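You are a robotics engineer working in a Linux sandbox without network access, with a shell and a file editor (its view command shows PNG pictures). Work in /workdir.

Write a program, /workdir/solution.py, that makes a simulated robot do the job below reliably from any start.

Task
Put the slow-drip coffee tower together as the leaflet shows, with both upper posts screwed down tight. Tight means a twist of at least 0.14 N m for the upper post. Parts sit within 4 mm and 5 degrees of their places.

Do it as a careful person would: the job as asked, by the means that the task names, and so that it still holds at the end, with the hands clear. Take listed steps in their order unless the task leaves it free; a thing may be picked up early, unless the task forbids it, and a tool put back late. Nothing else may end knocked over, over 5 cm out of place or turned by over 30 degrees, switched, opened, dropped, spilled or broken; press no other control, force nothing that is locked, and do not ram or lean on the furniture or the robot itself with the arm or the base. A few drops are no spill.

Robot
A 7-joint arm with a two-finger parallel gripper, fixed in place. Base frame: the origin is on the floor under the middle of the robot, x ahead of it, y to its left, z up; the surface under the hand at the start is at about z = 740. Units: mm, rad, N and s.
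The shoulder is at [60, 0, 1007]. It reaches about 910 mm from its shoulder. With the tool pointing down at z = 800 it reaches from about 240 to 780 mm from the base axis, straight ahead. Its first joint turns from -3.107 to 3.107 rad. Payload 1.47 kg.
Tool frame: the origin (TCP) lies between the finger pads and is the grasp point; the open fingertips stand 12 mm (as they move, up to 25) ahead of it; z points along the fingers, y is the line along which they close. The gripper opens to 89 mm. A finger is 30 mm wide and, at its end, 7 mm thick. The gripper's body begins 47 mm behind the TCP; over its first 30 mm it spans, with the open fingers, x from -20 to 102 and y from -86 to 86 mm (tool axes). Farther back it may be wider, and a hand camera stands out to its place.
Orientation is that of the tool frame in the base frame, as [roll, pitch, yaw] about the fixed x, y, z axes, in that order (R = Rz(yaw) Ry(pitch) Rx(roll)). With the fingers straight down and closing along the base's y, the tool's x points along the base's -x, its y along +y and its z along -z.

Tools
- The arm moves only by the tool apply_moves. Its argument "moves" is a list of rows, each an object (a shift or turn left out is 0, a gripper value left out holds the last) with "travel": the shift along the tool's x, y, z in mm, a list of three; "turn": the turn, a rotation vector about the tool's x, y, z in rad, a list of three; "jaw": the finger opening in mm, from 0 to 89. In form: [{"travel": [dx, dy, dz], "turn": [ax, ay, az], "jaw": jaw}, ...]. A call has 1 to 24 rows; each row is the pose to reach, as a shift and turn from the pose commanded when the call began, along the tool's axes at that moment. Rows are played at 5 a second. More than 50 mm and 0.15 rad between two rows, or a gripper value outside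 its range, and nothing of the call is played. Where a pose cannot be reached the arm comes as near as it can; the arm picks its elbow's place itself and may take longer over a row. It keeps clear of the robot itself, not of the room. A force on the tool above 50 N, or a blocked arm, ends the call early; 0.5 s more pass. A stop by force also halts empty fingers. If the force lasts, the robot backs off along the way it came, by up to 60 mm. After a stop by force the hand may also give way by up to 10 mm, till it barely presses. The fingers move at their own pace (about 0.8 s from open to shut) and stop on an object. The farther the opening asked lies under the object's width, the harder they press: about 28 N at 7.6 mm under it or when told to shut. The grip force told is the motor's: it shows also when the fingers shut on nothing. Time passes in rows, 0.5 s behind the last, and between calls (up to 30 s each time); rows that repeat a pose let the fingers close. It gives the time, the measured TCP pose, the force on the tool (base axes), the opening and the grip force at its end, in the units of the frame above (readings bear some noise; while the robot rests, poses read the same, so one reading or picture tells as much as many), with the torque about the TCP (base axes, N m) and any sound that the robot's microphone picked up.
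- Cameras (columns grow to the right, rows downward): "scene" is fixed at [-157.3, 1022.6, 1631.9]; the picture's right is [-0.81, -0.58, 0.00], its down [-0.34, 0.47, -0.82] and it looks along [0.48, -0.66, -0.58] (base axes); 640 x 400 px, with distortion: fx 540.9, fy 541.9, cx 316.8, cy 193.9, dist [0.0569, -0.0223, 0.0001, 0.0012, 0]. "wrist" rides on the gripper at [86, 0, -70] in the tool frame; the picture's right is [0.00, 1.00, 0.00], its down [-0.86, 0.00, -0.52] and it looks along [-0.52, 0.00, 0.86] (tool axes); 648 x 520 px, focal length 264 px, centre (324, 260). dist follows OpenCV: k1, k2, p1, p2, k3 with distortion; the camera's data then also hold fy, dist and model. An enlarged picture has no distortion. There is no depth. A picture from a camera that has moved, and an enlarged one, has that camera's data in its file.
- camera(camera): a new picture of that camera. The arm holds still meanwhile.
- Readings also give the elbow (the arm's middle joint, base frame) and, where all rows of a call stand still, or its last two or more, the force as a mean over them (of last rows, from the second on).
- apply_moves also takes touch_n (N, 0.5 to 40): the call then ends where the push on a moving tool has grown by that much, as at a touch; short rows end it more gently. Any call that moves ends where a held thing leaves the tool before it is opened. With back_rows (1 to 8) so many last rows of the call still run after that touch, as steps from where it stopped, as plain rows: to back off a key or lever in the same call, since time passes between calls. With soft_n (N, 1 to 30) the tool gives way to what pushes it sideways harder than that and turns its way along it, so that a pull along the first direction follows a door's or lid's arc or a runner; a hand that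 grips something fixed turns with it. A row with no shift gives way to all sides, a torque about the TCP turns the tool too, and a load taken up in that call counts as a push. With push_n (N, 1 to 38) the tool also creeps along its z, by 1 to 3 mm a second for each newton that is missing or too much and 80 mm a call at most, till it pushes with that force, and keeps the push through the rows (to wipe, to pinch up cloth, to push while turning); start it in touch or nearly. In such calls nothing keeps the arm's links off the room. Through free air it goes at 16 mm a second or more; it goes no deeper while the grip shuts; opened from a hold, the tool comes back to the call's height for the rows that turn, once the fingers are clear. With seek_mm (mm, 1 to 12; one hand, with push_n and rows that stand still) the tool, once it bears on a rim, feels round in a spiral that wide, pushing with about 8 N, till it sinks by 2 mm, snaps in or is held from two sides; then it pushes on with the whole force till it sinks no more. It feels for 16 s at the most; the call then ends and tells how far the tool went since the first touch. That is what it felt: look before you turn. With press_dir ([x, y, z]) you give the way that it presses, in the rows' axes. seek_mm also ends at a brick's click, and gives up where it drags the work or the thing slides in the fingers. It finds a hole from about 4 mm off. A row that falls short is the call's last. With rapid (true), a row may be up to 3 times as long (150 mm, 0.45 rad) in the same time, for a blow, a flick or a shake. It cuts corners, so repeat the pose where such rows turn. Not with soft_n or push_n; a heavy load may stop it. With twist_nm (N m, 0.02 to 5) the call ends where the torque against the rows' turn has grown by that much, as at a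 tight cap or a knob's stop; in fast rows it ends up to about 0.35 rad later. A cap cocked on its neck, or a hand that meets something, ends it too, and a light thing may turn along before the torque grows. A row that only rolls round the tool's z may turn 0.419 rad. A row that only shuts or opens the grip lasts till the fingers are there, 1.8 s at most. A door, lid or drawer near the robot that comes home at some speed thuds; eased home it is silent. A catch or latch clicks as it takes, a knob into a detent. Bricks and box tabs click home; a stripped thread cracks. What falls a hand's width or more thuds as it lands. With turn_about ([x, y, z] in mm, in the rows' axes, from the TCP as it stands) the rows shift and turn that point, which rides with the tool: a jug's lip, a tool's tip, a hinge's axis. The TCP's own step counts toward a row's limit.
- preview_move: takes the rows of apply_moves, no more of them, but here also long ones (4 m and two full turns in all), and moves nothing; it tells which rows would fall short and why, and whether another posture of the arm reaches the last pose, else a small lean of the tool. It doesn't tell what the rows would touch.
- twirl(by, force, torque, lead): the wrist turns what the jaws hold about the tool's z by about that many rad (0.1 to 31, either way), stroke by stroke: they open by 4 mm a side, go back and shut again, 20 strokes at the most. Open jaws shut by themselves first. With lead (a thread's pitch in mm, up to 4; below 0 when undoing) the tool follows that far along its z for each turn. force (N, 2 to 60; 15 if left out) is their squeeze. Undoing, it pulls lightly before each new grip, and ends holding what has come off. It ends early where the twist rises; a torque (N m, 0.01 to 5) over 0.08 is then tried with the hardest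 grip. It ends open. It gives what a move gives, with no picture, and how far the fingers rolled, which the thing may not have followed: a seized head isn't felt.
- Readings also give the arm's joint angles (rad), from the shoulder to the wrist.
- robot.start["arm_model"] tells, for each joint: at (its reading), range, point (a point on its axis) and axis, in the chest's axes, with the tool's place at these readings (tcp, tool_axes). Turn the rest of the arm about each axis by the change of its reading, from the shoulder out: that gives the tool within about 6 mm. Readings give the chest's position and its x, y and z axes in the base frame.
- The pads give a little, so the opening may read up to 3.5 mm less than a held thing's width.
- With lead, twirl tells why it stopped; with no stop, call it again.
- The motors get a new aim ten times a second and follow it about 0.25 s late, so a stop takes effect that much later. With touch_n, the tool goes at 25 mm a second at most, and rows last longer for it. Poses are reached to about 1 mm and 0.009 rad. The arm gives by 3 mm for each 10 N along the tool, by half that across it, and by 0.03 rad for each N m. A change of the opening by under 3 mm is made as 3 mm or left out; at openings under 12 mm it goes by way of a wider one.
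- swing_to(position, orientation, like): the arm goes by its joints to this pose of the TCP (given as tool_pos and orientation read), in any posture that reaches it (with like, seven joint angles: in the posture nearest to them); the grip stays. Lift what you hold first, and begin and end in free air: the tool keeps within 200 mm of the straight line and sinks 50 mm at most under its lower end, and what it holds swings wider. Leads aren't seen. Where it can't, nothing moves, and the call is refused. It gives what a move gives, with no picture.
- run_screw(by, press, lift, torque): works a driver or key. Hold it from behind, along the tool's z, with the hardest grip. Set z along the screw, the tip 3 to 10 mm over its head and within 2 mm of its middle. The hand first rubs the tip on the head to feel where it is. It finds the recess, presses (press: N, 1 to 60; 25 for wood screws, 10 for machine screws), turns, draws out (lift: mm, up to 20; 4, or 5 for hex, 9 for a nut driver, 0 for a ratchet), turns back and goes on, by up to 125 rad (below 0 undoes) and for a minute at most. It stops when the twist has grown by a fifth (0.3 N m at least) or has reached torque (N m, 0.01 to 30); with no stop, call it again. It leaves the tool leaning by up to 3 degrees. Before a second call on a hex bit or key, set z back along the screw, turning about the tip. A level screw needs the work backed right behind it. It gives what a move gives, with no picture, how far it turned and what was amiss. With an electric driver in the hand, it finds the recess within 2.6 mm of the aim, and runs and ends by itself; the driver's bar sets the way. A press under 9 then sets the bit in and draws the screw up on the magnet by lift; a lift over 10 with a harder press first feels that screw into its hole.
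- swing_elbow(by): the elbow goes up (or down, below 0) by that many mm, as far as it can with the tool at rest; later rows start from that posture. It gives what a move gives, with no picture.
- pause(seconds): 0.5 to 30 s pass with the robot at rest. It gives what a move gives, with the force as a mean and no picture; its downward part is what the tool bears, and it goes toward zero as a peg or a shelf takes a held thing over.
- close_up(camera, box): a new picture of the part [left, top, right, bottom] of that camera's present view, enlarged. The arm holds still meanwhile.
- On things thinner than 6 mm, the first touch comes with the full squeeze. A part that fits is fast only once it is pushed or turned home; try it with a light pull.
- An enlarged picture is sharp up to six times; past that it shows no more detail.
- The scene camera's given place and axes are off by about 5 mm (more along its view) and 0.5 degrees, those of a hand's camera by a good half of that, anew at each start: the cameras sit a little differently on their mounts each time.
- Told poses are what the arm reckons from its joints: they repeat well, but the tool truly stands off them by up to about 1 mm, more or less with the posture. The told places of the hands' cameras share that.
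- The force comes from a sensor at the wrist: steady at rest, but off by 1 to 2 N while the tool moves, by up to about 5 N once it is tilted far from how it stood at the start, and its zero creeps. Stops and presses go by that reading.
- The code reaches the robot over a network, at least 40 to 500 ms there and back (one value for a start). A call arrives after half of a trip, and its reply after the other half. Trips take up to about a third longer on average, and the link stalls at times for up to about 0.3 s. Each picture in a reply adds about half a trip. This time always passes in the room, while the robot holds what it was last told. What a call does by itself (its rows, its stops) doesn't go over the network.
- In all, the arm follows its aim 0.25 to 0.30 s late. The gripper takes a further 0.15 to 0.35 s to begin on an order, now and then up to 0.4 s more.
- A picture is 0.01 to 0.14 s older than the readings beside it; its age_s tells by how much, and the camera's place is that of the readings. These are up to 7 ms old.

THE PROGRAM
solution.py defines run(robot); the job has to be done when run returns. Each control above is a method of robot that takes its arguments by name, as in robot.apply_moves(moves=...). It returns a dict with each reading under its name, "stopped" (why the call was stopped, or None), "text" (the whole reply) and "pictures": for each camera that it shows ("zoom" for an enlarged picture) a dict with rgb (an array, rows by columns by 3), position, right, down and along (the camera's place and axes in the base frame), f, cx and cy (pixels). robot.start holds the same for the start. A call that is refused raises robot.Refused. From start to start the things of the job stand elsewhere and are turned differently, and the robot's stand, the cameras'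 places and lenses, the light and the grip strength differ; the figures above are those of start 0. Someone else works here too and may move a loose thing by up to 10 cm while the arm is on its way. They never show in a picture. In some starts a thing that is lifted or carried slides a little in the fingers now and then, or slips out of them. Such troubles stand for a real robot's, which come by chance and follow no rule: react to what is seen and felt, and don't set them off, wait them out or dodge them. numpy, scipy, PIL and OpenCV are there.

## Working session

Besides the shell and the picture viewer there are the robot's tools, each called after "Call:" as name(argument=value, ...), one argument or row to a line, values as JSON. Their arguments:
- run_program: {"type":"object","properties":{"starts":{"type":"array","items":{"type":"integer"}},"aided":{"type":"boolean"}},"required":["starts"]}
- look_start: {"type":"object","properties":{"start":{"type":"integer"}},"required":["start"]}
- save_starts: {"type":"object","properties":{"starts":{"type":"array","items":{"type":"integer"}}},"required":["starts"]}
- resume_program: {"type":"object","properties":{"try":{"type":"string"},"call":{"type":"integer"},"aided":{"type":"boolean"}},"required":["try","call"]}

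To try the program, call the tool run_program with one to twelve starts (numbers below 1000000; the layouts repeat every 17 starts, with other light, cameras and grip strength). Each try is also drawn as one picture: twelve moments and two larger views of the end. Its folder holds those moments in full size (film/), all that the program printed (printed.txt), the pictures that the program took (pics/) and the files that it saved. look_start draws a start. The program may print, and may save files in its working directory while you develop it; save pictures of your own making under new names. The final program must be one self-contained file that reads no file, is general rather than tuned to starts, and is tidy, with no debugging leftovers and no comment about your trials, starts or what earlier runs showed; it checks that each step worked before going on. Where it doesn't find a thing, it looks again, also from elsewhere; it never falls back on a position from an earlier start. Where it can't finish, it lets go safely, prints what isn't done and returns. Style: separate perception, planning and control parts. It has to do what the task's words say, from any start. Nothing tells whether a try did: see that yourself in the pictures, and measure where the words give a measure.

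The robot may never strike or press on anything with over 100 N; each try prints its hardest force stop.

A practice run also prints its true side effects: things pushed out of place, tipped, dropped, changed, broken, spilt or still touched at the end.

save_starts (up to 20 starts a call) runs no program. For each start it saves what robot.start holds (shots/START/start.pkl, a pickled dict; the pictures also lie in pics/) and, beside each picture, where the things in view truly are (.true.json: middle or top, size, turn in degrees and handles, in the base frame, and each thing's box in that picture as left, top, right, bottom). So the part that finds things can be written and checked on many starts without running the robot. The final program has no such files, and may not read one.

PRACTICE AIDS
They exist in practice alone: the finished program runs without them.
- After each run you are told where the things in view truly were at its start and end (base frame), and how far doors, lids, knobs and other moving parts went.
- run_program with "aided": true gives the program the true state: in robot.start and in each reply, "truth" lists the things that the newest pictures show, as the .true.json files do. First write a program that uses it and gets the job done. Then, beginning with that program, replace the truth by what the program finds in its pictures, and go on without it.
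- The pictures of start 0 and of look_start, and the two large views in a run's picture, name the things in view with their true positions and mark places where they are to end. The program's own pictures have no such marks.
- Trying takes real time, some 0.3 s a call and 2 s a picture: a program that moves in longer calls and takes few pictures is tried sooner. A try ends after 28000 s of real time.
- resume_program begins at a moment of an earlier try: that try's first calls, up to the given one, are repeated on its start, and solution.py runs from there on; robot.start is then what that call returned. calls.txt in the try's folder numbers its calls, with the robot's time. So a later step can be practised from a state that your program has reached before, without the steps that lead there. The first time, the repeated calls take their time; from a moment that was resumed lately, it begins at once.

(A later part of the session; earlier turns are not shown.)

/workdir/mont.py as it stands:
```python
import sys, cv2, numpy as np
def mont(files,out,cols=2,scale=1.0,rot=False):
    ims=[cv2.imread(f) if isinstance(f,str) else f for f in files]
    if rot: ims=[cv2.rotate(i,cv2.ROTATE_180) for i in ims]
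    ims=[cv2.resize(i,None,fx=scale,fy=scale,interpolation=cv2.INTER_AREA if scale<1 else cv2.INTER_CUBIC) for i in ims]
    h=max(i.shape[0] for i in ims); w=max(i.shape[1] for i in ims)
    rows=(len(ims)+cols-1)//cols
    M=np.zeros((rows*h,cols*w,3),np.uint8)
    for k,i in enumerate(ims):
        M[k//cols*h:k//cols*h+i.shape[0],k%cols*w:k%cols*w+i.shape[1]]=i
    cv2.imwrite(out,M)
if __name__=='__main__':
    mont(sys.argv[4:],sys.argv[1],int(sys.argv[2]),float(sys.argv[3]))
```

View /workdir/tmp/a.png

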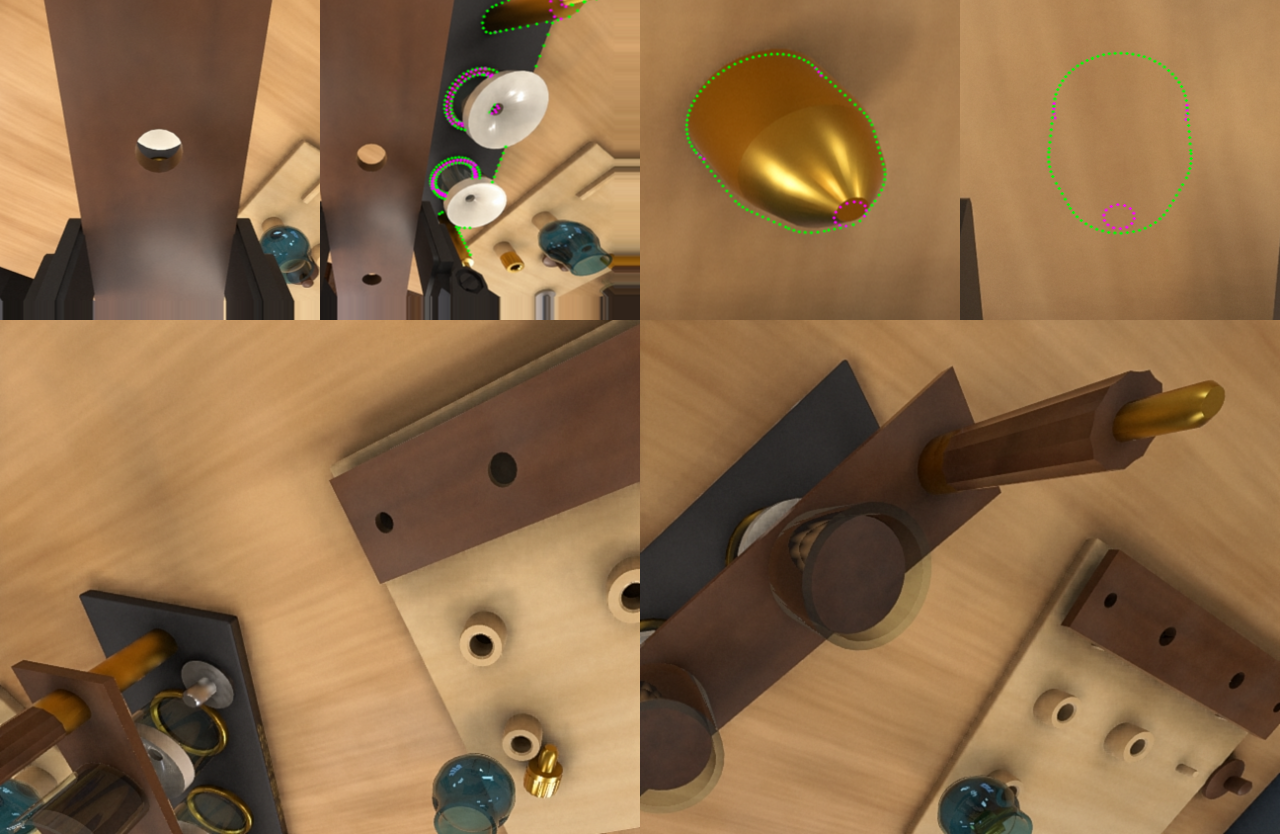

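```bash
cd /workdir; wc -l src/*.py debug.py dev.py; cat src/1_geometry.py src/2_kit.py
```

```text
   227 src/1_geometry.py
   154 src/2_kit.py
   242 src/3_vision.py
   240 src/4_scene.py
   356 src/5_planning.py
   136 src/6_control.py
   466 src/7_job.py
   102 debug.py
    34 dev.py
  1957 total
"""Assembles the slow-drip coffee tower.

Sections: geometry, the kit, perception, planning, control, the job.
Units are mm, rad and N. A pose is a 4 x 4 matrix, in the base frame unless said otherwise.
"""
from collections import Counter
from dataclasses import dataclass
from functools import cache, cached_property
from itertools import product

import cv2
import numpy as np
from scipy.spatial.transform import Rotation

# ======================================================================================
# Geometry
# ======================================================================================

X, Y, UP = np.eye(3)


def unit(v):
    return v / (np.linalg.norm(v, axis=-1, keepdims=True) + 1e-12)


def rotation(vector):
    return cv2.Rodrigues(np.asarray(vector, float))[0]


def turn_of(matrix):
    return Rotation.from_matrix(matrix[:3, :3]).as_rotvec()


def pose(position=(0, 0, 0), axes=np.eye(3)):
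    result = np.eye(4)
    result[:3, :3], result[:3, 3] = axes, position
    return result


def tool_pose(reply):
    return pose(reply["tool_pos"], Rotation.from_euler("xyz", reply["orientation"]).as_matrix())


def inverse(frame):
    return pose(-frame[:3, 3] @ frame[:3, :3], frame[:3, :3].T)


def turned(vector):
    return pose(axes=rotation(vector))


def shifted(frame, by):
    return pose(frame[:3, 3] + by, frame[:3, :3])


def between(start, end, share):
    """The pose that share of the way from start to end."""
    turn = rotation(share * turn_of(end @ inverse(start)))
    return pose(start[:3, 3] + share * (end - start)[:3, 3], turn @ start[:3, :3])


def apply(frame, points):
    return points @ frame[:3, :3].T + frame[:3, 3]


def angle_between(a, b):
    return float(np.arccos(np.clip(unit(a) @ unit(b), -1, 1)))


def axes_along(axis):
    """The smallest rotation that takes z to the given axis."""
    hinge = np.cross(UP, axis)
    return rotation((unit(hinge) if hinge.any() else X) * angle_between(UP, axis))


def level(angle):
    return np.array([np.cos(angle), np.sin(angle), 0.0])


def heading(vector):
    return float(np.arctan2(vector[1], vector[0]))


def spread(low, high, step):
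    """Evenly spaced values from low to high, both included, at most a step apart."""
    return np.linspace(low, high, int(np.ceil((high - low) / step)) + 1)


def lattice(*values):
    return np.stack(np.meshgrid(*values, indexing="ij"), -1).reshape(-1, len(values))


def circle(radius, z, step):
    """Points on a circle round the z axis, with the direction outward and the tangent at each."""
    angles = np.linspace(0, 2 * np.pi, max(10, int(2 * np.pi * radius / step)), endpoint=False)
    outward = np.c_[np.cos(angles), np.sin(angles), 0 * angles]
    return radius * outward + z * UP, outward, np.cross(UP, outward)


class Lathe:
    """A turned solid, given by its (radius, height) profile, which runs anticlockwise."""

    CELL, MARGIN, CREASE = 0.25, 12.0, np.radians(35)

    def __init__(self, profile, at=(0, 0, 0), clear=False):
        self.profile, self.at, self.clear = np.array(profile, float), np.array(at, float), clear
        self.ahead = np.roll(self.profile, -1, 0)
        self.normals = unit(self.ahead - self.profile)[:, ::-1] * [1, -1]
        self.low = np.array([0, self.profile[:, 1].min() - self.MARGIN])
        self.high = self.profile.max(0) + self.MARGIN
        cells = lattice(*(np.arange(a, b + self.CELL, self.CELL) for a, b in zip(self.low, self.high)))
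        distance, inside = np.full(len(cells), np.inf), np.zeros(len(cells), bool)
        for a, b in zip(self.profile, self.ahead):
            if a[0] or b[0]:
                t = np.clip((cells - a) @ (b - a) / ((b - a) @ (b - a)), 0, 1)
                distance = np.minimum(distance, np.linalg.norm(cells - a - t[:, None] * (b - a), axis=1))
                if a[1] != b[1]:
                    t = (cells[:, 1] + 1e-6 - a[1]) / (b[1] - a[1])
                    inside ^= (t >= 0) & (t < 1) & (cells[:, 0] < a[0] + t * (b[0] - a[0]))
        self.table = np.where(inside, -distance, distance).reshape(len(np.unique(cells[:, 0])), -1)

    def distance(self, points):
        """Signed distance from the surface."""
        local = points - self.at
        radius, z = np.hypot(local[..., 0], local[..., 1]), local[..., 2]
        near_radius, near_z = np.minimum(radius, self.high[0]), np.clip(z, self.low[1], self.high[1])
        cell = (near_radius / self.CELL + 0.5).astype(int), ((near_z - self.low[1]) / self.CELL + 0.5).astype(int)
        return self.table[cell] + 0.8 * np.hypot(radius - near_radius, z - near_z)

    def surface(self, step):
        rings = [a + t * (b - a) for a, b in zip(self.profile, self.ahead) if a[0] or b[0]
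                 for t in spread(0, 1, step / np.linalg.norm(b - a))[:-1]]
        return np.vstack([circle(radius, z, step)[0] for radius, z in rings]) + self.at

    def edges(self, eye, step):
        """Contours and creases as seen from the eye: points, tangents, and whether each is a contour."""
        eye = eye - self.at
        found = []
        for (radius, z), (next_radius, next_z), before, after in zip(
                self.profile, self.ahead, np.roll(self.normals, 1, 0), self.normals):
            if radius == 0:
                continue
            points, outward, tangents = circle(radius, z, step)
            sight = np.c_[outward @ eye - radius, np.full(len(points), eye[2] - z)]
            contour = (sight @ before) * (sight @ after) < 0
            keep = contour | (before @ after < np.cos(self.CREASE))
            found.append((points[keep], tangents[keep], contour[keep]))
            if abs(after[0]) < 1e-6:
                continue
            cosine = (radius - after[1] * (eye[2] - z) / after[0]) / (np.hypot(*eye[:2]) + 1e-9)
            for side in (-1, 1) if abs(cosine) < 1 else ():
                out = level(heading(eye) + side * np.arccos(cosine))
                start, run = radius * out + z * UP, (next_radius - radius) * out + (next_z - z) * UP
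                count = int(np.ceil(np.linalg.norm(np.cross(run, unit(eye - start))) / step))
                t = (np.arange(count)[:, None] + 0.5) / max(count, 1)
                found.append((start + t * run, np.tile(unit(run), (count, 1)), np.ones(count, bool)))
        points, tangents, contour = map(np.concatenate, zip(*found))
        return points + self.at, tangents, contour


class Block:
    """A box between two corners; its top face may show round holes, given as (x, y, radius)."""

    clear = False

    def __init__(self, low, high, holes=()):
        self.low, self.high, self.holes = np.array(low, float), np.array(high, float), holes

    def distance(self, points):
        beyond = np.maximum(self.low - points, points - self.high)
        return np.linalg.norm(np.maximum(beyond, 0), axis=-1) + np.minimum(beyond.max(-1), 0)

    def surface(self, step):
        points = lattice(*(spread(a, b, step) for a, b in zip(self.low, self.high)))
        return points[((points == self.low) | (points == self.high)).any(1)]

    def edges(self, eye, step):
        found = []
        facing = eye < self.low, eye > self.high
        for along, first, second in product(range(3), range(2), range(2)):
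            i, j = (along + 1) % 3, (along + 2) % 3
            if facing[first][i] or facing[second][j]:
                values = spread(self.low[along], self.high[along], 2 * step)[1:-1]
                points = np.zeros((len(values), 3))
                points[:, along] = values
                points[:, i], points[:, j] = (self.low, self.high)[first][i], (self.low, self.high)[second][j]
                contour = np.full(len(values), facing[first][i] != facing[second][j])
                found.append((points, np.tile(np.eye(3)[along], (len(values), 1)), contour))
        for x, y, radius in self.holes:
            points, _, tangents = circle(radius, self.high[2], step / 2)
            found.append((points + [x, y, 0], tangents, np.ones(len(points), bool)))
        return tuple(map(np.concatenate, zip(*found)))


class Shape:
    """A rigid union of solids."""

    def __init__(self, *solids, step=3.0):
        self.solids = solids
        self.pieces = [solid.surface(step) for solid in solids]
        self.points = np.vstack(self.pieces)
        self.middle = (self.points.min(0) + self.points.max(0)) / 2
        self.radius = np.linalg.norm(self.points - self.middle, axis=1).max()

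    def distance(self, points):
        return np.min([solid.distance(points) for solid in self.solids], 0)

    def hides(self, points, eye, glass_too=False):
        """Which points have one of the solids between them and the eye."""
        rays = unit(eye - points)
        nearest = np.maximum(((self.middle - points) * rays).sum(1) - self.radius, 0)
        steps = np.r_[0.8, 1.6, np.arange(2.8, min(2 * self.radius, 130), 2.5)]
        samples = points[:, None] + (nearest[:, None] + steps)[..., None] * rays[:, None]
        hidden = np.zeros(len(points), bool)
        for solid in self.solids:
            if glass_too or not solid.clear:
                hidden |= solid.distance(samples).min(1) < -0.25
        return hidden

    def edges(self, eye, step):
        """The edges that show from the eye: points, tangents, and how plainly each should show."""
        points, tangents, contour = map(np.concatenate, zip(*(s.edges(eye, step) for s in self.solids)))
        weights = np.where(contour, 1.0, 0.5) * ~self.hides(points, eye)
        if any(solid.clear for solid in self.solids):
            weights *= np.where(self.hides(points, eye, glass_too=True), 0.4, 1.0)
        keep = weights > 0
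        return points[keep], tangents[keep], weights[keep]


# ======================================================================================
# The kit and the hand
# ======================================================================================

PLATE, LOWER_POST, UPPER_POST, STUD, SHELF_THICKNESS = 12.0, 85.0, 85.0, 21.0, 8.0
LOWER_SHELF_TOP = LOWER_POST + SHELF_THICKNESS
UPPER_SHELF_TOP = LOWER_SHELF_TOP + UPPER_POST + SHELF_THICKNESS
POST_PITCH, BREWER_PITCH = 108.0, 45.0
BOARD_TOP, RAIL_TOP, HOLDER_TOP = 10.0, 18.0, 28.0
HOLDERS, PEG = [(0, -73), (85, -73), (85, -143)], (-85, -73)    # on a board, from the middle of its shelf


@dataclass(frozen=True, eq=False)
class Kind:
    """A kind of part. Its frame lies in the middle of its foot, with z up its axis."""

    name: str
    shape: Shape
    colour: str
    grips: tuple = ()               # where the fingers may take it: (width, from this height, to this height)
    entry: float = 0.0              # how far it and its seat overlap once it is home
    round: bool = True
    spout: bool = False
    rests: tuple = (0, BOARD_TOP)   # how high above the table its foot may be when it stands upright


def lathe(*profile, clear=False):
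    return Shape(Lathe(profile, clear=clear), step=2.0)


def spouted(name, shape, colour, grips, spout):
    return Kind(name, shape, colour, grips, spout, spout=True, rests=(0, BOARD_TOP, HOLDER_TOP - spout))


def post_profile(radius, foot, shoulder):
    top = shoulder + STUD
    return [(0, foot), (radius, foot), (radius, shoulder), (4, shoulder), (4, top - 2.5), (2.7, top), (0, top)]


def in_pairs(profile, pitch):
    return [Lathe(profile, side * pitch * X) for side in (-1, 1)]


def base_solids():
    ring = [(23, PLATE), (28, PLATE), (28, PLATE + 6), (24.5, PLATE + 6), (23, PLATE + 4)]
    return [Block((-129.7, -49.7, 0.5), (129.7, 49.7, PLATE - 0.5)),
            *in_pairs(post_profile(9, PLATE, LOWER_POST), POST_PITCH), *in_pairs(ring, BREWER_PITCH)]


def shelf_shape():
    holes = [(side * x, 0, radius) for side in (-1, 1) for x, radius in ((POST_PITCH, 4.75), (BREWER_PITCH, 6.5))]
    return Shape(Block((-125, -25, 0), (125, 25, SHELF_THICKNESS), holes))


def board_shape(hand):
    """A parts board with its rails and holders; its frame lies on the table under the middle of its shelf."""
    holder = [(6.5, BOARD_TOP), (12, BOARD_TOP), (12, HOLDER_TOP), (6.5, HOLDER_TOP)]
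    return Shape(Block((-130, -248, 0), (130, 32, BOARD_TOP)),
                 *(Block((x - 4, -28, BOARD_TOP), (x + 4, 28, RAIL_TOP)) for x in (-80, 80)),
                 *(Lathe(holder, (hand * x, y, 0)) for x, y in HOLDERS))


BASE = Kind("base", Shape(*base_solids()), "slate", round=False, rests=(0,))
STAND = Kind("stand", Shape(*in_pairs(post_profile(10, LOWER_SHELF_TOP, LOWER_SHELF_TOP + UPPER_POST), POST_PITCH),
                            Block((-125, -25, LOWER_POST), (125, 25, LOWER_SHELF_TOP)), *base_solids()),
             "slate", round=False, rests=(0,))
BOARDS = {Kind("board", board_shape(hand), "wood", round=False, rests=(0,)): hand for hand in (-1, 1)}
SHELF = Kind("shelf", shelf_shape(), "walnut", ((50, 0, SHELF_THICKNESS),), STUD, round=False,
             rests=(0, BOARD_TOP, RAIL_TOP))
POST = Kind("post", lathe(*post_profile(10, 0, UPPER_POST)), "walnut", ((20, 40, UPPER_POST),), 12)
SERVER = Kind("server", lathe((0, 0), (22, 0), (22, 6.5), (27, 11), (27, 45), (24, 45), (24, 11), (0, 11), clear=True),
              "glass", ((54, 11, 45),), 6)
FUNNEL = Kind("funnel", lathe((5, 0), (21, 0), (23, 2.5), (23, 7), (28, 7), (28, 18), (5, 4)),
              "white", ((56, 7, 18),), 7)
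SPREADER = Kind("spreader", lathe((0, 0), (16.8, 0), (17.8, 1.5), (17.8, 5), (6, 5), (6, 24.6), (4.6, 26), (0, 26)),
                "steel", ((12, 5, 25),), 12)
FINIAL = Kind("finial", lathe((5.6, 0), (10, 0), (10, 12.3), (7.3, 19.6), (2, 25), (0, 25), (0, 14), (4.6, 14), (4.6, 1.5)),
              "brass", ((20, 0, 12.5),), 13)
LID = Kind("lid", lathe((0, 0), (13.8, 0), (16, 3), (16, 7), (21, 7), (21, 10), (13, 13), (6, 13), (7.5, 16), (7.5, 26),
                        (5.5, 28), (0, 28)), "walnut", ((15, 16, 26),), 7)
CYLINDER = spouted("cylinder", Shape(
    Lathe([(0, 0), (4, 0), (6, 3), (6, 16), (22, 16), (22, 68), (19, 68), (19, 19), (0, 19)], clear=True),
    Lathe([(0, 19), (19, 19), (19, 56), (0, 56)]), step=2.0), "grounds", ((44, 16, 68),), 16)
VALVE = spouted("valve", lathe((0, 0), (4, 0), (6, 3), (6, 16), (12.2, 16), (12.3, 34), (7.9, 34), (6.6, 32.2), (6.5, 21),
                               (0, 21)), "brass", ((24.6, 18, 34),), 16)
GLOBE = spouted("globe", lathe((0, 0), (4, 0), (6, 3), (6, 12), (12, 12), (21, 19), (26, 28), (27.5, 38), (25, 48),
                               (20, 56), (20, 68), (17, 68), (17, 55), (24, 38), (10, 15), (0, 15)),
                "teal", ((40, 56, 68), (55, 30, 44)), 12)
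PARTS = (SHELF, POST, GLOBE, FUNNEL, LID, CYLINDER, SERVER, SPREADER, VALVE, FINIAL)    # the plainest to see first


@dataclass(frozen=True, eq=False)
class Step:
    """One part of the leaflet: where its foot goes in the base's frame, and the step whose part bears it."""

    kind: Kind
    along: float
    height: float
    support: "Step" = None


def leaflet():
    """The steps in the leaflet's order."""
    def pair(kind, pitch, height, supports=(None, None)):
        return [Step(kind, side * pitch, height, support) for side, support in zip((-1, 1), supports)]

    servers = pair(SERVER, BREWER_PITCH, PLATE)
    funnels = pair(FUNNEL, BREWER_PITCH, PLATE + 45 - FUNNEL.entry, servers)
    lower_shelf = [Step(SHELF, 0, LOWER_POST)]
    posts = pair(POST, POST_PITCH, LOWER_SHELF_TOP)
    cylinders = pair(CYLINDER, BREWER_PITCH, LOWER_SHELF_TOP - CYLINDER.entry, 2 * lower_shelf)
    spreaders = pair(SPREADER, BREWER_PITCH, cylinders[0].height + 56, cylinders)
    upper_shelf = [Step(SHELF, 0, LOWER_SHELF_TOP + UPPER_POST)]
    valves = pair(VALVE, BREWER_PITCH, UPPER_SHELF_TOP - VALVE.entry, 2 * upper_shelf)
    finials = pair(FINIAL, POST_PITCH, UPPER_SHELF_TOP, posts)
    globes = pair(GLOBE, BREWER_PITCH, valves[0].height + 34 - GLOBE.entry, valves)
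    lids = pair(LID, BREWER_PITCH, globes[0].height + 68 - LID.entry, globes)
    return servers + funnels + lower_shelf + posts + cylinders + spreaders + upper_shelf + valves + finials + globes + lids


WIDEST_OPENING = 89.0


def fingertip(opening):
    """How far the fingertips stand ahead of the TCP: each finger swings on a 55 mm link."""
    return np.sqrt(55.0 ** 2 - (opening / 2 - 9) ** 2) - 30


def finger_blocks(opening):
    """Plate, backing and knuckle of both fingers, in the tool frame."""
    layers = [(15, 0, 7, -40, 0), (8, 7, 14, -42, -8.3), (13, 2, 26, -62, -38)]
    tip, blocks = fingertip(opening), []
    for side, (half, inner, outer, back, front) in product((-1, 1), layers):
        near, far = sorted(side * (opening / 2 + y) for y in (inner, outer))
        blocks.append(Block((-half, near, tip + back), (half, far, tip + front)))
    return blocks


def body_blocks(opening):
    """Linkage, palm, housing, camera with its strut, connector and wrist, in the tool frame."""
    links = 58 + 29 * opening / WIDEST_OPENING
    return [Block((-14, -links, -95), (14, links, -42)), Block((-24, -46, -75), (24, 46, -46)),
            Block((-41, -54, -140), (41, 54, -62)), Block((68, -17, -100), (108, 17, -54)),
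            Block((30, -17, -135), (95, 17, -82)), Block((-62, -22, -115), (-35, 22, -76)),
            Block((-50, -50, -215), (50, 50, -135))]


@cache
def hand_points(*openings):
    """Points on the hand, with its fingers at each of these openings."""
    return np.vstack([block.surface(3.0) for opening in openings for block in finger_blocks(opening)]
                     + [block.surface(8.0) for block in body_blocks(max(openings))])
```

```bash
cd /workdir; cat src/3_vision.py
```

```text
# ======================================================================================
# Perception: pictures, and fitting shapes to them
# ======================================================================================

OPPONENTS = np.float32([[0, 1.5, 0], [1, -1.5, -1], [0, 0, 1]]) / 2    # light to brightness, redness, blueness
COLOURS = {                                                             # the ranges of those three, beside the table's
    "wood": [(-0.55, 0.5), (-0.17, 0.2), (-0.15, 0.1)], "glass": [(-0.5, 0.5), (-0.3, 0.2), (-0.15, 0.12)],
    "white": [(0.05, 2), (-0.45, -0.1), (0.13, 0.45)], "steel": [(-0.6, 2), (-0.45, -0.08), (0.14, 0.45)],
    "slate": [(-2, -0.45), (-0.42, -0.1), (0.18, 0.45)], "grounds": [(-1.5, -0.35), (-0.15, 0.08), (0.06, 0.26)],
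    "walnut": [(-1.5, -0.3), (0.03, 0.33), (-0.08, 0.2)], "teal": [(-2, 0.3), (-2, -0.33), (0, 0.6)],
    "brass": [(-2, 2), (-0.4, 0.7), (-2, -0.2)]}


@dataclass(eq=False)
class Thing:
    """Something that has been found, with how well the pictures bore it out."""

    kind: Kind
    frame: np.ndarray
    score: float = 0.0

    @property
    def middle(self):
        return apply(self.frame, self.kind.shape.middle)

    @property
    def axis(self):
        return self.frame[:3, 2]

    @property
    def points(self):
        return apply(self.frame, self.kind.shape.points)

    @property
    def probes(self):
        """A few points on the upper half."""
        points = self.points[::len(self.kind.shape.points) // 80]
        return points[points[:, 2] >= np.median(points[:, 2])]

    @property
    def pieces(self):
        return [apply(self.frame, piece[::3]) for piece in self.kind.shape.pieces]

    def distance(self, points):
        return self.kind.shape.distance(apply(inverse(self.frame), points))

    def hides(self, points, eye, glass_too=False):
        local, eye = apply(inverse(self.frame), points), apply(inverse(self.frame), eye)
        shape, hidden = self.kind.shape, np.zeros(len(points), bool)
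        rays, offsets = unit(eye - local), shape.middle - local
        passing = (np.linalg.norm(np.cross(offsets, rays), axis=1) < shape.radius) & (
            (offsets * rays).sum(1) > -shape.radius)
        if passing.any():
            hidden[passing] = shape.hides(local[passing], eye, glass_too)
        return hidden


def camera_pose(picture):
    left, _, right = np.linalg.svd(np.c_[picture["right"], picture["down"], picture["along"]])
    return pose(picture["position"], left @ right)


def sample(image, pixels):
    pixels = pixels.astype(np.float32)
    return cv2.remap(image, pixels[..., 0], pixels[..., 1], cv2.INTER_LINEAR, borderMode=cv2.BORDER_REPLICATE)


class Sight:
    """Where things fall in a picture of the hand camera, and which of them show."""

    def __init__(self, frame, focal, centre, size, tool, opening):
        self.focal, self.centre, self.size, self.tool, self.opening = focal, centre, size, tool, opening
        self.stand_at(frame)

    def stand_at(self, frame):
        self.frame, self.eye = frame, frame[:3, 3]
        self.unmasked = np.ones(self.size[::-1], np.uint8)
        for block in finger_blocks(self.opening) + body_blocks(self.opening)[:2]:
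            self.paint_out(self.unmasked, apply(self.tool, lattice(*zip(block.low - 0.8, block.high + 0.8))))

    def paint_out(self, image, points):
        cv2.fillConvexPoly(image, cv2.convexHull(self.project(points).astype(np.int32)), 0)

    def mask(self, thing):
        for piece in thing.pieces:
            self.paint_out(self.unmasked, thing.middle + 1.05 * (piece - thing.middle))

    def depth(self, points):
        return (points - self.eye) @ self.frame[:3, 2]

    def project(self, points):
        local = (points - self.eye) @ self.frame[:3, :3]
        return self.centre + self.focal * local[..., :2] / np.maximum(local[..., 2:], 5)

    def cells(self, pixels):
        """Row and column indices, kept inside the picture."""
        whole = np.clip(pixels + 0.5, 0, self.size - 1).astype(int)
        return whole[..., 1], whole[..., 0]

    def shows(self, points, others=()):
        pixels = self.project(points)
        shown = ((pixels > 4) & (pixels < self.size - 5)).all(-1) & (self.unmasked[self.cells(pixels)] > 0)
        for other in others:
            shown[shown] = ~other.hides(points[shown], self.eye)
        return shown

    def outline(self, thing, count, others=()):
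        """About so many points on the thing's edges that should show: points, tangents and weights."""
        shape = thing.kind.shape
        step = max(8 * shape.radius / count, 2.5 * self.depth(thing.middle) / self.focal)
        points, tangents, weights = shape.edges(apply(inverse(thing.frame), self.eye), step)
        points, tangents = apply(thing.frame, points), tangents @ thing.frame[:3, :3].T
        shown = self.shows(points, others)
        return points[shown], tangents[shown], weights[shown]


class View(Sight):
    """A picture from the hand camera; scale is its pixels per mm at the spot that it was aimed at."""

    def __init__(self, picture, mount, correction, opening, aim):
        self.told, self.aim, self.tints = camera_pose(picture), aim, {}
        self.light = cv2.GaussianBlur((picture["rgb"].astype(np.float32) + 20) ** 2, (0, 0), 0.8)
        super().__init__(self.told @ correction, picture["f"], np.array([picture["cx"], picture["cy"]]) - 0.5,
                         np.array(self.light.shape[1::-1]), self.told @ inverse(mount), opening)
        self.scale = self.focal / self.depth(aim)

    @cached_property
    def tones(self):
        return np.log(self.light) @ OPPONENTS

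    def tint(self, colour, table_tone):
        """How much each pixel looks like that colour, from 0 to 1."""
        if colour not in self.tints:
            tones, (low, high) = self.tones - table_tone, np.float32(COLOURS[colour]).T
            tint = np.clip(np.minimum(tones - low, high - tones) / np.float32([0.2, 0.06, 0.06]) + 0.5, 0, 1).min(2)
            self.tints = {colour: tint * self.unmasked}
        return self.tints[colour]

    @cached_property
    def grain(self):
        """The direction of the edges near each pixel as a complex number of twice its angle, up to 1 in size."""
        slope = (cv2.Sobel(self.tones, -1, 1, 0) + 1j * cv2.Sobel(self.tones, -1, 0, 1)) / 8
        moments = np.dstack([(slope ** 2).sum(2).real, (slope ** 2).sum(2).imag, (np.abs(slope) ** 2).sum(2)])
        along, across, energy = cv2.split(cv2.GaussianBlur(moments, (0, 0), max(1.0, 0.9 * self.scale)))
        return -(along + 1j * across) / (energy + 0.0004 / max(1.0, self.scale)) * self.unmasked

    def offsets(self, points, tangents, reach):
        """Seeks an edge within reach of each point: the way across, how far off in mm, and how sure that is."""
        if not len(points):
            return np.zeros((0, 3)), np.zeros(0), np.zeros(0)
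        across, pixels = unit(np.cross(tangents, points - self.eye)), self.project(points)
        along = unit(self.project(points + 0.1 * tangents) - pixels)
        normal = along[:, ::-1] * [1, -1]
        scale = ((self.project(points + 0.1 * across) - pixels) * normal).sum(1) / 0.1
        span = max(reach * np.median(np.abs(scale)), 2.0)
        steps = np.arange(-np.ceil(span) - 2, np.ceil(span) + 2.1, 0.5)
        line = pixels[:, None] + steps[:, None] * normal[:, None]
        light = sum(sample(self.light, line + beside * along[:, None]) for beside in (-2, 0, 2))
        tones = light / light.mean(1, keepdims=True) @ OPPONENTS
        slope, steps = np.linalg.norm(tones[:, 4:] - tones[:, :-4], axis=2), steps[3:-3]
        before, here, after = slope[:, :-2], slope[:, 1:-1], slope[:, 2:]
        sure = here ** 2 / (here ** 2 + 0.04 ** 2) * ((here > before) & (here >= after))
        best = np.arange(len(points)), (sure * here ** 0.25 * np.exp(-2 * (steps / span) ** 2)).argmax(1)
        between = (before - after)[best] / np.minimum((before - 2 * here + after)[best], -1e-9)
        return across, (steps[best[1]] + 0.25 * np.clip(between, -1, 1)) / scale, sure[best]


def robust_step(slopes, offsets, weights, reach, stiffness, strain):
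    """The change that best explains the offsets, against springs of the given stiffness and present strain."""
    change = np.zeros(len(strain))
    for _ in range(4):
        trust = weights / (1 + (3 * (offsets - slopes @ change) / reach) ** 2)
        change = np.linalg.solve((slopes.T * trust) @ slopes + stiffness,
                                 (slopes.T * trust) @ offsets - stiffness @ strain)
    return change


def leeway(shift=(20, 20, 20), turn=(0.5, 0.5, 0.5), axes=np.eye(3)):
    """The stiffness that holds a fit to its first guess, from how far it may shift and turn along these axes."""
    both = np.kron(np.eye(2), axes)
    return both @ np.diag(np.r_[shift, turn] ** -2.0) @ both.T


FREE = leeway()
STANDING = leeway(turn=(1e-4, 1e-4, 0.5))
RESTING = leeway((20, 20, 0.2), (1e-4, 1e-4, 0.5))
FIXED = leeway((0.3, 0.3, 0.3), (1e-4, 1e-4, 1e-4))


def refine(guess, views, stiffness=FREE, others=(), reaches=(3, 2, 1.5, 1)):
    """Moves a thing until its edges lie on those in the pictures; its score is the share of them that then do."""
    thing = Thing(guess.kind, guess.frame)
    for reach in reaches:
        rows = []
        for view in views:
            points, tangents, weights = view.outline(thing, 120 if thing.kind.round else 200, others)
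            across, offsets, sure = view.offsets(points, tangents, reach)
            blur = max(0.35, 0.7 * view.depth(thing.middle) / view.focal)
            rows.append((np.c_[across, np.cross(points - thing.middle, across)], offsets, sure, weights,
                         np.full(len(points), blur)))
        slopes, offsets, sure, weights, blur = map(np.concatenate, zip(*rows))
        strain = np.r_[thing.middle - guess.middle, turn_of(thing.frame @ inverse(guess.frame))]
        change = robust_step(slopes, offsets, 0.1 * sure * weights / blur ** 2, reach, stiffness, strain)
        thing.frame = pose(thing.middle + change[:3], rotation(change[3:])) @ shifted(thing.frame, -thing.middle)
        close = np.exp(-0.5 * ((offsets - slopes @ change) / blur) ** 2)
        thing.score = float((weights * sure * close).sum() / (weights.sum() + 10))
    return thing


def sweep(guess, views, shifts, others=(), tints=None):
    """Tries a thing at all these shifts and gives the best; tints are the views' maps of its colour."""
    total, weight = np.zeros(len(shifts)), 5.0
    inside = guess.points[::max(1, len(guess.kind.shape.points) // 30)]
    for index, view in enumerate(views):
        points, tangents, weights = view.outline(guess, 40, others)
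        pixels = view.project(points)
        direction = unit(view.project(points + 0.1 * tangents) - pixels) @ [1, -1j]
        moves = (view.project(guess.middle + shifts) - view.project(guess.middle))[:, None]
        total += (view.grain[view.cells(pixels + moves)] @ (weights * direction ** 2).astype(np.complex64)).real
        if tints:
            total += 0.5 * weights.sum() * tints[index][view.cells(view.project(inside) + moves)].mean(1)
        weight += weights.sum()
    return Thing(guess.kind, shifted(guess.frame, shifts[total.argmax()]), total.max() / weight)


def refit_in_hand(held, view):
    """Where a held thing is now: about where it was, unless the picture shows that it has slid or turned."""
    axes, grip = view.tool[:3, :3], view.tool[:3, 3] + fingertip(view.opening) / 2 * view.tool[:3, 2]
    ray = unit(held.middle - view.eye)
    snug = leeway((0.7, 0.5, 0.05), (0.005, 0.02, 0.005), np.c_[np.cross(axes[:, 1], ray), axes[:, 1], ray])
    fit = refine(held, [view], snug, (), (3, 2, 1, 0.7))
    shifts, guesses = lattice(spread(-12, 12, 1.2), [0], spread(-2, 2, 2)) @ axes.T, []
    for pitch, slide in product(np.arange(-4, 5) * 0.12, np.arange(-10, 21, 5)):
        frame = pose(grip + slide * axes[:, 2], rotation(pitch * axes[:, 1])) @ shifted(held.frame, -grip)
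        guesses.append(sweep(Thing(held.kind, frame), [view], shifts))
    guesses.sort(key=lambda guess: -guess.score)
    loose = leeway((5, 0.5, 5), (0.005, 0.2, 0.005), axes)
    slid = max((refine(guess, [view], loose, (), (3, 2, 1.5, 1, 0.7)) for guess in [fit] + guesses[:3]),
               key=lambda thing: thing.score)
    return slid if slid.score > fit.score + 0.06 else fit
```

```bash
cd /workdir; cat src/4_scene.py
```

```text
# ======================================================================================
# Perception: finding things on the table
# ======================================================================================

NOMINAL_TABLE = 740.0
NEIGHBOURS_HEIGHT = 125.0               # furniture beside the table is taken to rise so far above it
LEAFLET_SLOPE, LEAFLET_HEIGHT = 1.5, 260.0
FOUND, PLAINLY_FOUND = 0.40, 0.55       # scores of a fit
CLOSE_REACHES = (4, 3, 2, 1, 0.7)
PLAN_CELL = 4.5
FLOOR_PLAN = PLAN_CELL * lattice(np.arange(-20, 240), np.arange(-170, 220), [0.0]).reshape(260, 390, 3)


def best_of(things):
    return max(things, key=lambda thing: thing.score)


def disc(radius):
    return cv2.getStructuringElement(cv2.MORPH_ELLIPSE, (2 * round(radius) + 1,) * 2)


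def all_round(tilt, step):
    """Rotations that tilt the z axis so far, in directions about a step apart."""
    count = max(1, int(np.ceil(2 * np.pi * np.sin(tilt) / step - 0.01)))
    return [axes_along(np.sin(tilt) * level(2 * np.pi * k / count) + np.cos(tilt) * UP) for k in range(count)]


@cache
def attitudes_of(kind):
    """The ways in which a thing may lie, in groups, each with how likely it is."""
    if not kind.round:
        return [([rotation(yaw * UP) for yaw in np.arange(0, np.pi, 0.04)], 1.0)]
    groups = {(0,): 1.0, (15, 30): 0.3, (45, 60, 75, 90, 105): 0.25, (125, 150, 180): 0.1}
    return [([axes for tilt in tilts for axes in all_round(np.radians(tilt), 0.27)], odds) for tilts, odds in groups.items()]


def stood_up(thing, foot):
    """The thing set upright on the spot, with its foot at that height."""
    axes = np.eye(3) if thing.kind.round else rotation(heading(thing.frame[:3, 0]) * UP)
    offset = axes @ thing.kind.shape.middle
    return Thing(thing.kind, pose([*(thing.middle - offset)[:2], foot], axes))


def nearest_views(views, thing, others=()):
    """The four best of the views that show a good part of a thing."""
    views = [view for view in views if view.shows(thing.probes, others).mean() > 0.3]
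    return sorted(views, key=lambda view: np.linalg.norm(view.aim - thing.middle))[:4]


def refit(thing, views, others):
    """A thing refitted near where it was, and upright if it is nearly so."""
    seen = refine(thing, views, FREE if thing.kind.round else STANDING, others, CLOSE_REACHES)
    if seen.axis[2] < np.cos(0.05):
        return seen
    upright = pose(seen.frame[:3, 3], axes_along(seen.axis).T @ seen.frame[:3, :3])
    return refine(Thing(seen.kind, upright), views, STANDING, others, CLOSE_REACHES[-2:])


def measure(thing, views, others):
    """A thing refitted from close views; None if one of them doesn't show it there."""
    if not views:
        return None
    seen = refit(thing, views, others)
    scores = [refine(seen, [view], FIXED, others, (1,)).score for view in views]
    return seen if seen.score > FOUND and min(scores) > 0.6 * FOUND else None


def confirm(thing, views, others):
    """The thing as these views show it: refitted, as it was if they hardly show it, or None if it is gone."""
    views = nearest_views(views, thing, others)
    if len(views) < 2:
        return thing
    seen = refit(thing, views, others)
    return seen if seen.score > FOUND else None


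def calibrate(base, views, felt_height=None):
    """Finds how the camera sits on its mount, and the base's pose, from pictures of the base from all round."""
    base, correction, stiffness = Thing(base.kind, base.frame), np.eye(4), 1e-3 * np.eye(10)
    if felt_height:
        base.frame, stiffness[2, 2] = stood_up(base, felt_height).frame, 1e9
    for reach in (9, 6, 4, 3, 2, 1.5, 1, 1):
        rows = []
        for view in views:
            view.stand_at(view.told @ correction)
            points, tangents, weights = view.outline(base, 300)
            across, offsets, sure = view.offsets(points, tangents, reach)
            rows.append((np.c_[across, np.cross(points - base.middle, across)[:, 2], -across @ view.frame[:3, :3],
                               np.cross(across, points - view.eye) @ view.frame[:3, :3]], offsets, sure * weights))
        slopes, offsets, weights = map(np.concatenate, zip(*rows))
        change = robust_step(slopes, offsets, weights, reach, stiffness, np.zeros(10))
        base.frame = pose(base.frame[:3, 3] + change[:3], rotation(change[3] * UP) @ base.frame[:3, :3])
        correction = correction @ pose(change[4:7], rotation(change[7:]))
    for view in views:
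        view.stand_at(view.told @ correction)
    return base, correction


class Table:
    """The table top as the views show it, and the search for things on it."""

    def __init__(self, views):
        self.height, self.refuted = NOMINAL_TABLE, []
        ahead = FLOOR_PLAN[(np.abs(np.linalg.norm(FLOOR_PLAN, axis=2) - 550) < 130)] + self.height * UP
        tones = np.vstack([view.tones[view.cells(view.project(ahead[view.shows(ahead)]))] for view in views])
        self.tone = np.median(tones[tones[:, 0] > np.percentile(tones[:, 0], 90) - 0.4], 0)
        self.trace(views)

    def plan_of(self, colour, views, height=0.0, area=None, others=()):
        """The colour's share in each cell of the floor plan at that height, and how many views show the cell."""
        area = np.ones(FLOOR_PLAN.shape[:2], bool) if area is None else area
        points = FLOOR_PLAN[area] + (self.height + height) * UP
        share, count = np.zeros((2, *area.shape), np.float32)
        for view in views:
            tint, shown = view.tint(colour, self.tone).copy(), view.shows(points)
            for other in others:
                for piece in other.pieces:
                    view.paint_out(tint, piece)
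            share[area] += tint[view.cells(view.project(points))] * shown
            count[area] += shown
        return share / np.maximum(count, 1), count

    def trace(self, views):
        """Outlines the table top, and the leaflet that stands at its back."""
        wood = cv2.morphologyEx(np.uint8(self.plan_of("wood", views)[0] > 0.7), cv2.MORPH_OPEN, disc(2))
        outline = max(cv2.findContours(wood, cv2.RETR_EXTERNAL, cv2.CHAIN_APPROX_SIMPLE)[0], key=cv2.contourArea)
        hull = cv2.approxPolyDP(cv2.convexHull(outline), 1.0, True)
        self.top = cv2.fillConvexPoly(np.zeros_like(wood), hull, 1) > 0
        corners = FLOOR_PLAN[hull[:, 0, 1], hull[:, 0, 0]]
        sides = np.roll(corners, -1, 0) - corners
        front = np.argmax(np.linalg.norm(sides, axis=1) / np.linalg.norm(corners + sides / 2, axis=1))
        self.back = unit(np.cross(sides[front], UP))
        self.back *= np.sign(self.back @ corners[front])
        robot = np.int32([[np.argmin(np.abs(FLOOR_PLAN[0, :, 1])) + k, 0] for k in (-60, 60)])[:, None]
        free = cv2.fillConvexPoly(np.zeros_like(wood), cv2.convexHull(np.vstack([hull, robot])), 1)
        self.surroundings = NEIGHBOURS_HEIGHT * (1.0 - cv2.dilate(free, disc(2)))
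        paper = cv2.morphologyEx(np.uint8(self.plan_of("steel", views)[0] > 0.5), cv2.MORPH_CLOSE, disc(2))
        depth, side = FLOOR_PLAN @ self.back, FLOOR_PLAN @ np.cross(UP, self.back)
        for blob in cv2.findContours(paper, cv2.RETR_EXTERNAL, cv2.CHAIN_APPROX_NONE)[0]:
            cells = blob[:, 0, 1], blob[:, 0, 0]
            if np.ptp(side[cells]) > 100 and depth[cells].min() > corners[front] @ self.back + 250:
                ramp = np.clip(LEAFLET_SLOPE * (depth - depth[cells].min() + 6), 0, LEAFLET_HEIGHT)
                ramp *= (side > side[cells].min() - 15) & (side < side[cells].max() + 15)
                self.surroundings = np.maximum(self.surroundings, ramp)

    def zones(self):
        """Circles, as (middle, radius), that together cover the table as far as the arm reaches."""
        cells = FLOOR_PLAN[self.top & (self.surroundings < 15) & (np.linalg.norm(FLOOR_PLAN, axis=2) < 880)]
        strips = np.array_split(cells[np.argsort(cells @ np.cross(UP, self.back))], 4)
        halves = [half for strip in strips for half in np.array_split(strip[np.argsort(strip @ self.back)], 2)]
        return [(half.mean(0), 200) for half in halves]

    def outline_seeds(self, kind, views, others):
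        """Spots where the outline of an upright thing of that kind meets edges, each with its votes."""
        area, fits = self.top & (self.surroundings < 15), []
        shifts = lattice(*2 * [spread(-5 * PLAN_CELL, 5 * PLAN_CELL, 2.5)], (0, BOARD_TOP / 2, BOARD_TOP))
        for spot in FLOOR_PLAN[::10, ::10][area[::10, ::10]]:
            guess = Thing(kind, pose(spot + self.height * UP))
            fits.append(sweep(guess, nearest_views(views, guess), shifts))
        return [(fit.middle * [1, 1, 0], fit.score) for fit in fits
                if fit.score > 0.1 and all(other.distance(fit.middle) > 15 for other in others)]

    def colour_seeds(self, kind, views, others):
        """Spots that have the colour of that kind of thing, each with its votes."""
        size = min(kind.shape.radius, 28 if kind.round else np.inf) / PLAN_CELL
        area, votes = self.top & (self.surroundings < 15), np.zeros(self.top.shape, np.float32)
        for height in {kind.shape.middle[2] * kind.round + 5, 15}:
            share, seen = self.plan_of(kind.colour, views, height, area, others)
            votes = np.maximum(votes, cv2.GaussianBlur(share ** 2 * np.minimum(seen / 2, 1), (0, 0), 0.45 * size))
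        peaks = (votes == cv2.dilate(votes, disc(0.6 * size))) & (votes > 0.02)
        return list(zip(FLOOR_PLAN[peaks], votes[peaks]))

    def search(self, kind, spot, views, attitudes, others):
        """The best fit near a spot, from first guesses in these attitudes."""
        floor = spot[2] - 4 if spot[2] > self.height + 25 else self.height
        spot, span = np.r_[spot[:2], floor + 20], 8 + 0.22 * kind.shape.radius
        others = [other for other in others if other.distance(spot) < 150]
        views = sorted(views, key=lambda view: np.linalg.norm(view.aim - spot) - 1e4 * view.shows(spot[None])[0])[:4]
        step = max(2.5, 1.8 / np.mean([view.scale for view in views]), span / 12)
        tints, guesses = [view.tint(kind.colour, self.tone) for view in views], []
        for axes in attitudes:
            rests = kind.rests if axes[2, 2] > 0.999 else (0, 3.5, 7, 10, 14, 18)
            guess = Thing(kind, pose(axes=axes))
            guess.frame = shifted(guess.frame, [*(spot - guess.middle)[:2], floor - guess.points[:, 2].min()])
            shifts = lattice(spread(-span, span, step), spread(-span, span, step), rests)
            guesses.append(sweep(guess, views, shifts, others if len(attitudes) == 1 else (), tints))
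        guesses.sort(key=lambda guess: -guess.score)
        fits = [refine(guess, views, FREE if kind.round else STANDING, others, (1.5 * step, step, 1.5, 1))
                for guess in guesses[:4] if guess is guesses[0] or guess.score > 0.8 * guesses[0].score]
        return best_of([self.judged(self.settled(fit, views, others), views, others) for fit in fits])

    def settled(self, fit, views, others):
        """The fit, or the thing upright on what is under it where the pictures bear that out about as well."""
        options = [fit]
        for rest in fit.kind.rests:
            if fit.axis[2] > 0.97 and abs(fit.frame[2, 3] - self.height - rest) < 5:
                options.append(refine(stood_up(fit, self.height + rest), views, RESTING, others, (2, 1)))
                options[-1].score += 0.04
        return best_of(options)

    def judged(self, fit, views, others):
        """The fit, marked down where its colour is wrong, it was barely seen or it could not lie so."""
        inside = fit.points[::7]
        shown = [view.shows(inside, others) for view in views]
        shares = [view.tint(fit.kind.colour, self.tone)[view.cells(view.project(inside))][seen]
                  for view, seen in zip(views, shown)]
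        fit.score *= min(1.0, 0.4 + 2 * np.concatenate(shares + [[0]]).mean())
        gaps = [fit.points[:, 2] - self.height] + [other.distance(fit.points) for other in others]
        doubts = [sum(seen.mean() > 0.3 for seen in shown) < 2,
                  fit.kind.round and min(gap.min() for gap in gaps) > 3,
                  any(np.mean(gap < -2.5) > 0.03 for gap in gaps),
                  any(np.linalg.norm(other.middle - fit.middle) < 12 for other in others)]
        doubts += [other.kind is fit.kind and np.abs(other.points - fit.points).mean() < 3 for other in self.refuted]
        fit.score *= 0.65 ** sum(doubts)
        return fit

    def find(self, kind, wanted, views, others, hints=()):
        """Up to so many things of that kind, apart from those that are known; the hints are tried first."""
        seeder = self.outline_seeds if kind.colour == "glass" else self.colour_seeds
        seeds = seeder(kind, views, [other for other in others if other.kind not in BOARDS])
        seeds = [(hint, 1.0) for hint in hints] + sorted(seeds, key=lambda seed: -seed[1])[:2 * wanted + 4]
        found = []
        for (spot, _), (attitudes, _) in sorted(product(seeds, attitudes_of(kind)), key=lambda at: -at[0][1] * at[1][1]):
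            plain = [thing for thing in found if thing.score > PLAINLY_FOUND]
            if len(plain) >= wanted:
                break
            if not any(np.linalg.norm((thing.middle - spot)[:2]) < kind.shape.radius * 0.7 for thing in plain):
                fit = self.search(kind, spot, views, attitudes, others)
                rivals = [thing for thing in found if np.mean(thing.distance(fit.points) < 1.5) > 0.1]
                if fit.score > max([FOUND] + [rival.score for rival in rivals]):
                    found = [thing for thing in found if thing not in rivals] + [fit]
        return sorted(found, key=lambda thing: -thing.score)[:wanted]

    def board_under(self, shelf, views):
        """The parts board that a shelf lies on."""
        along = shelf.frame[:3, 0] * np.sign(shelf.frame[:3, 1] @ self.back)
        frame = pose([*shelf.frame[:2, 3], self.height], rotation(heading(along) * UP))
        return best_of([refine(Thing(kind, frame), views, RESTING, [shelf]) for kind in BOARDS])
```

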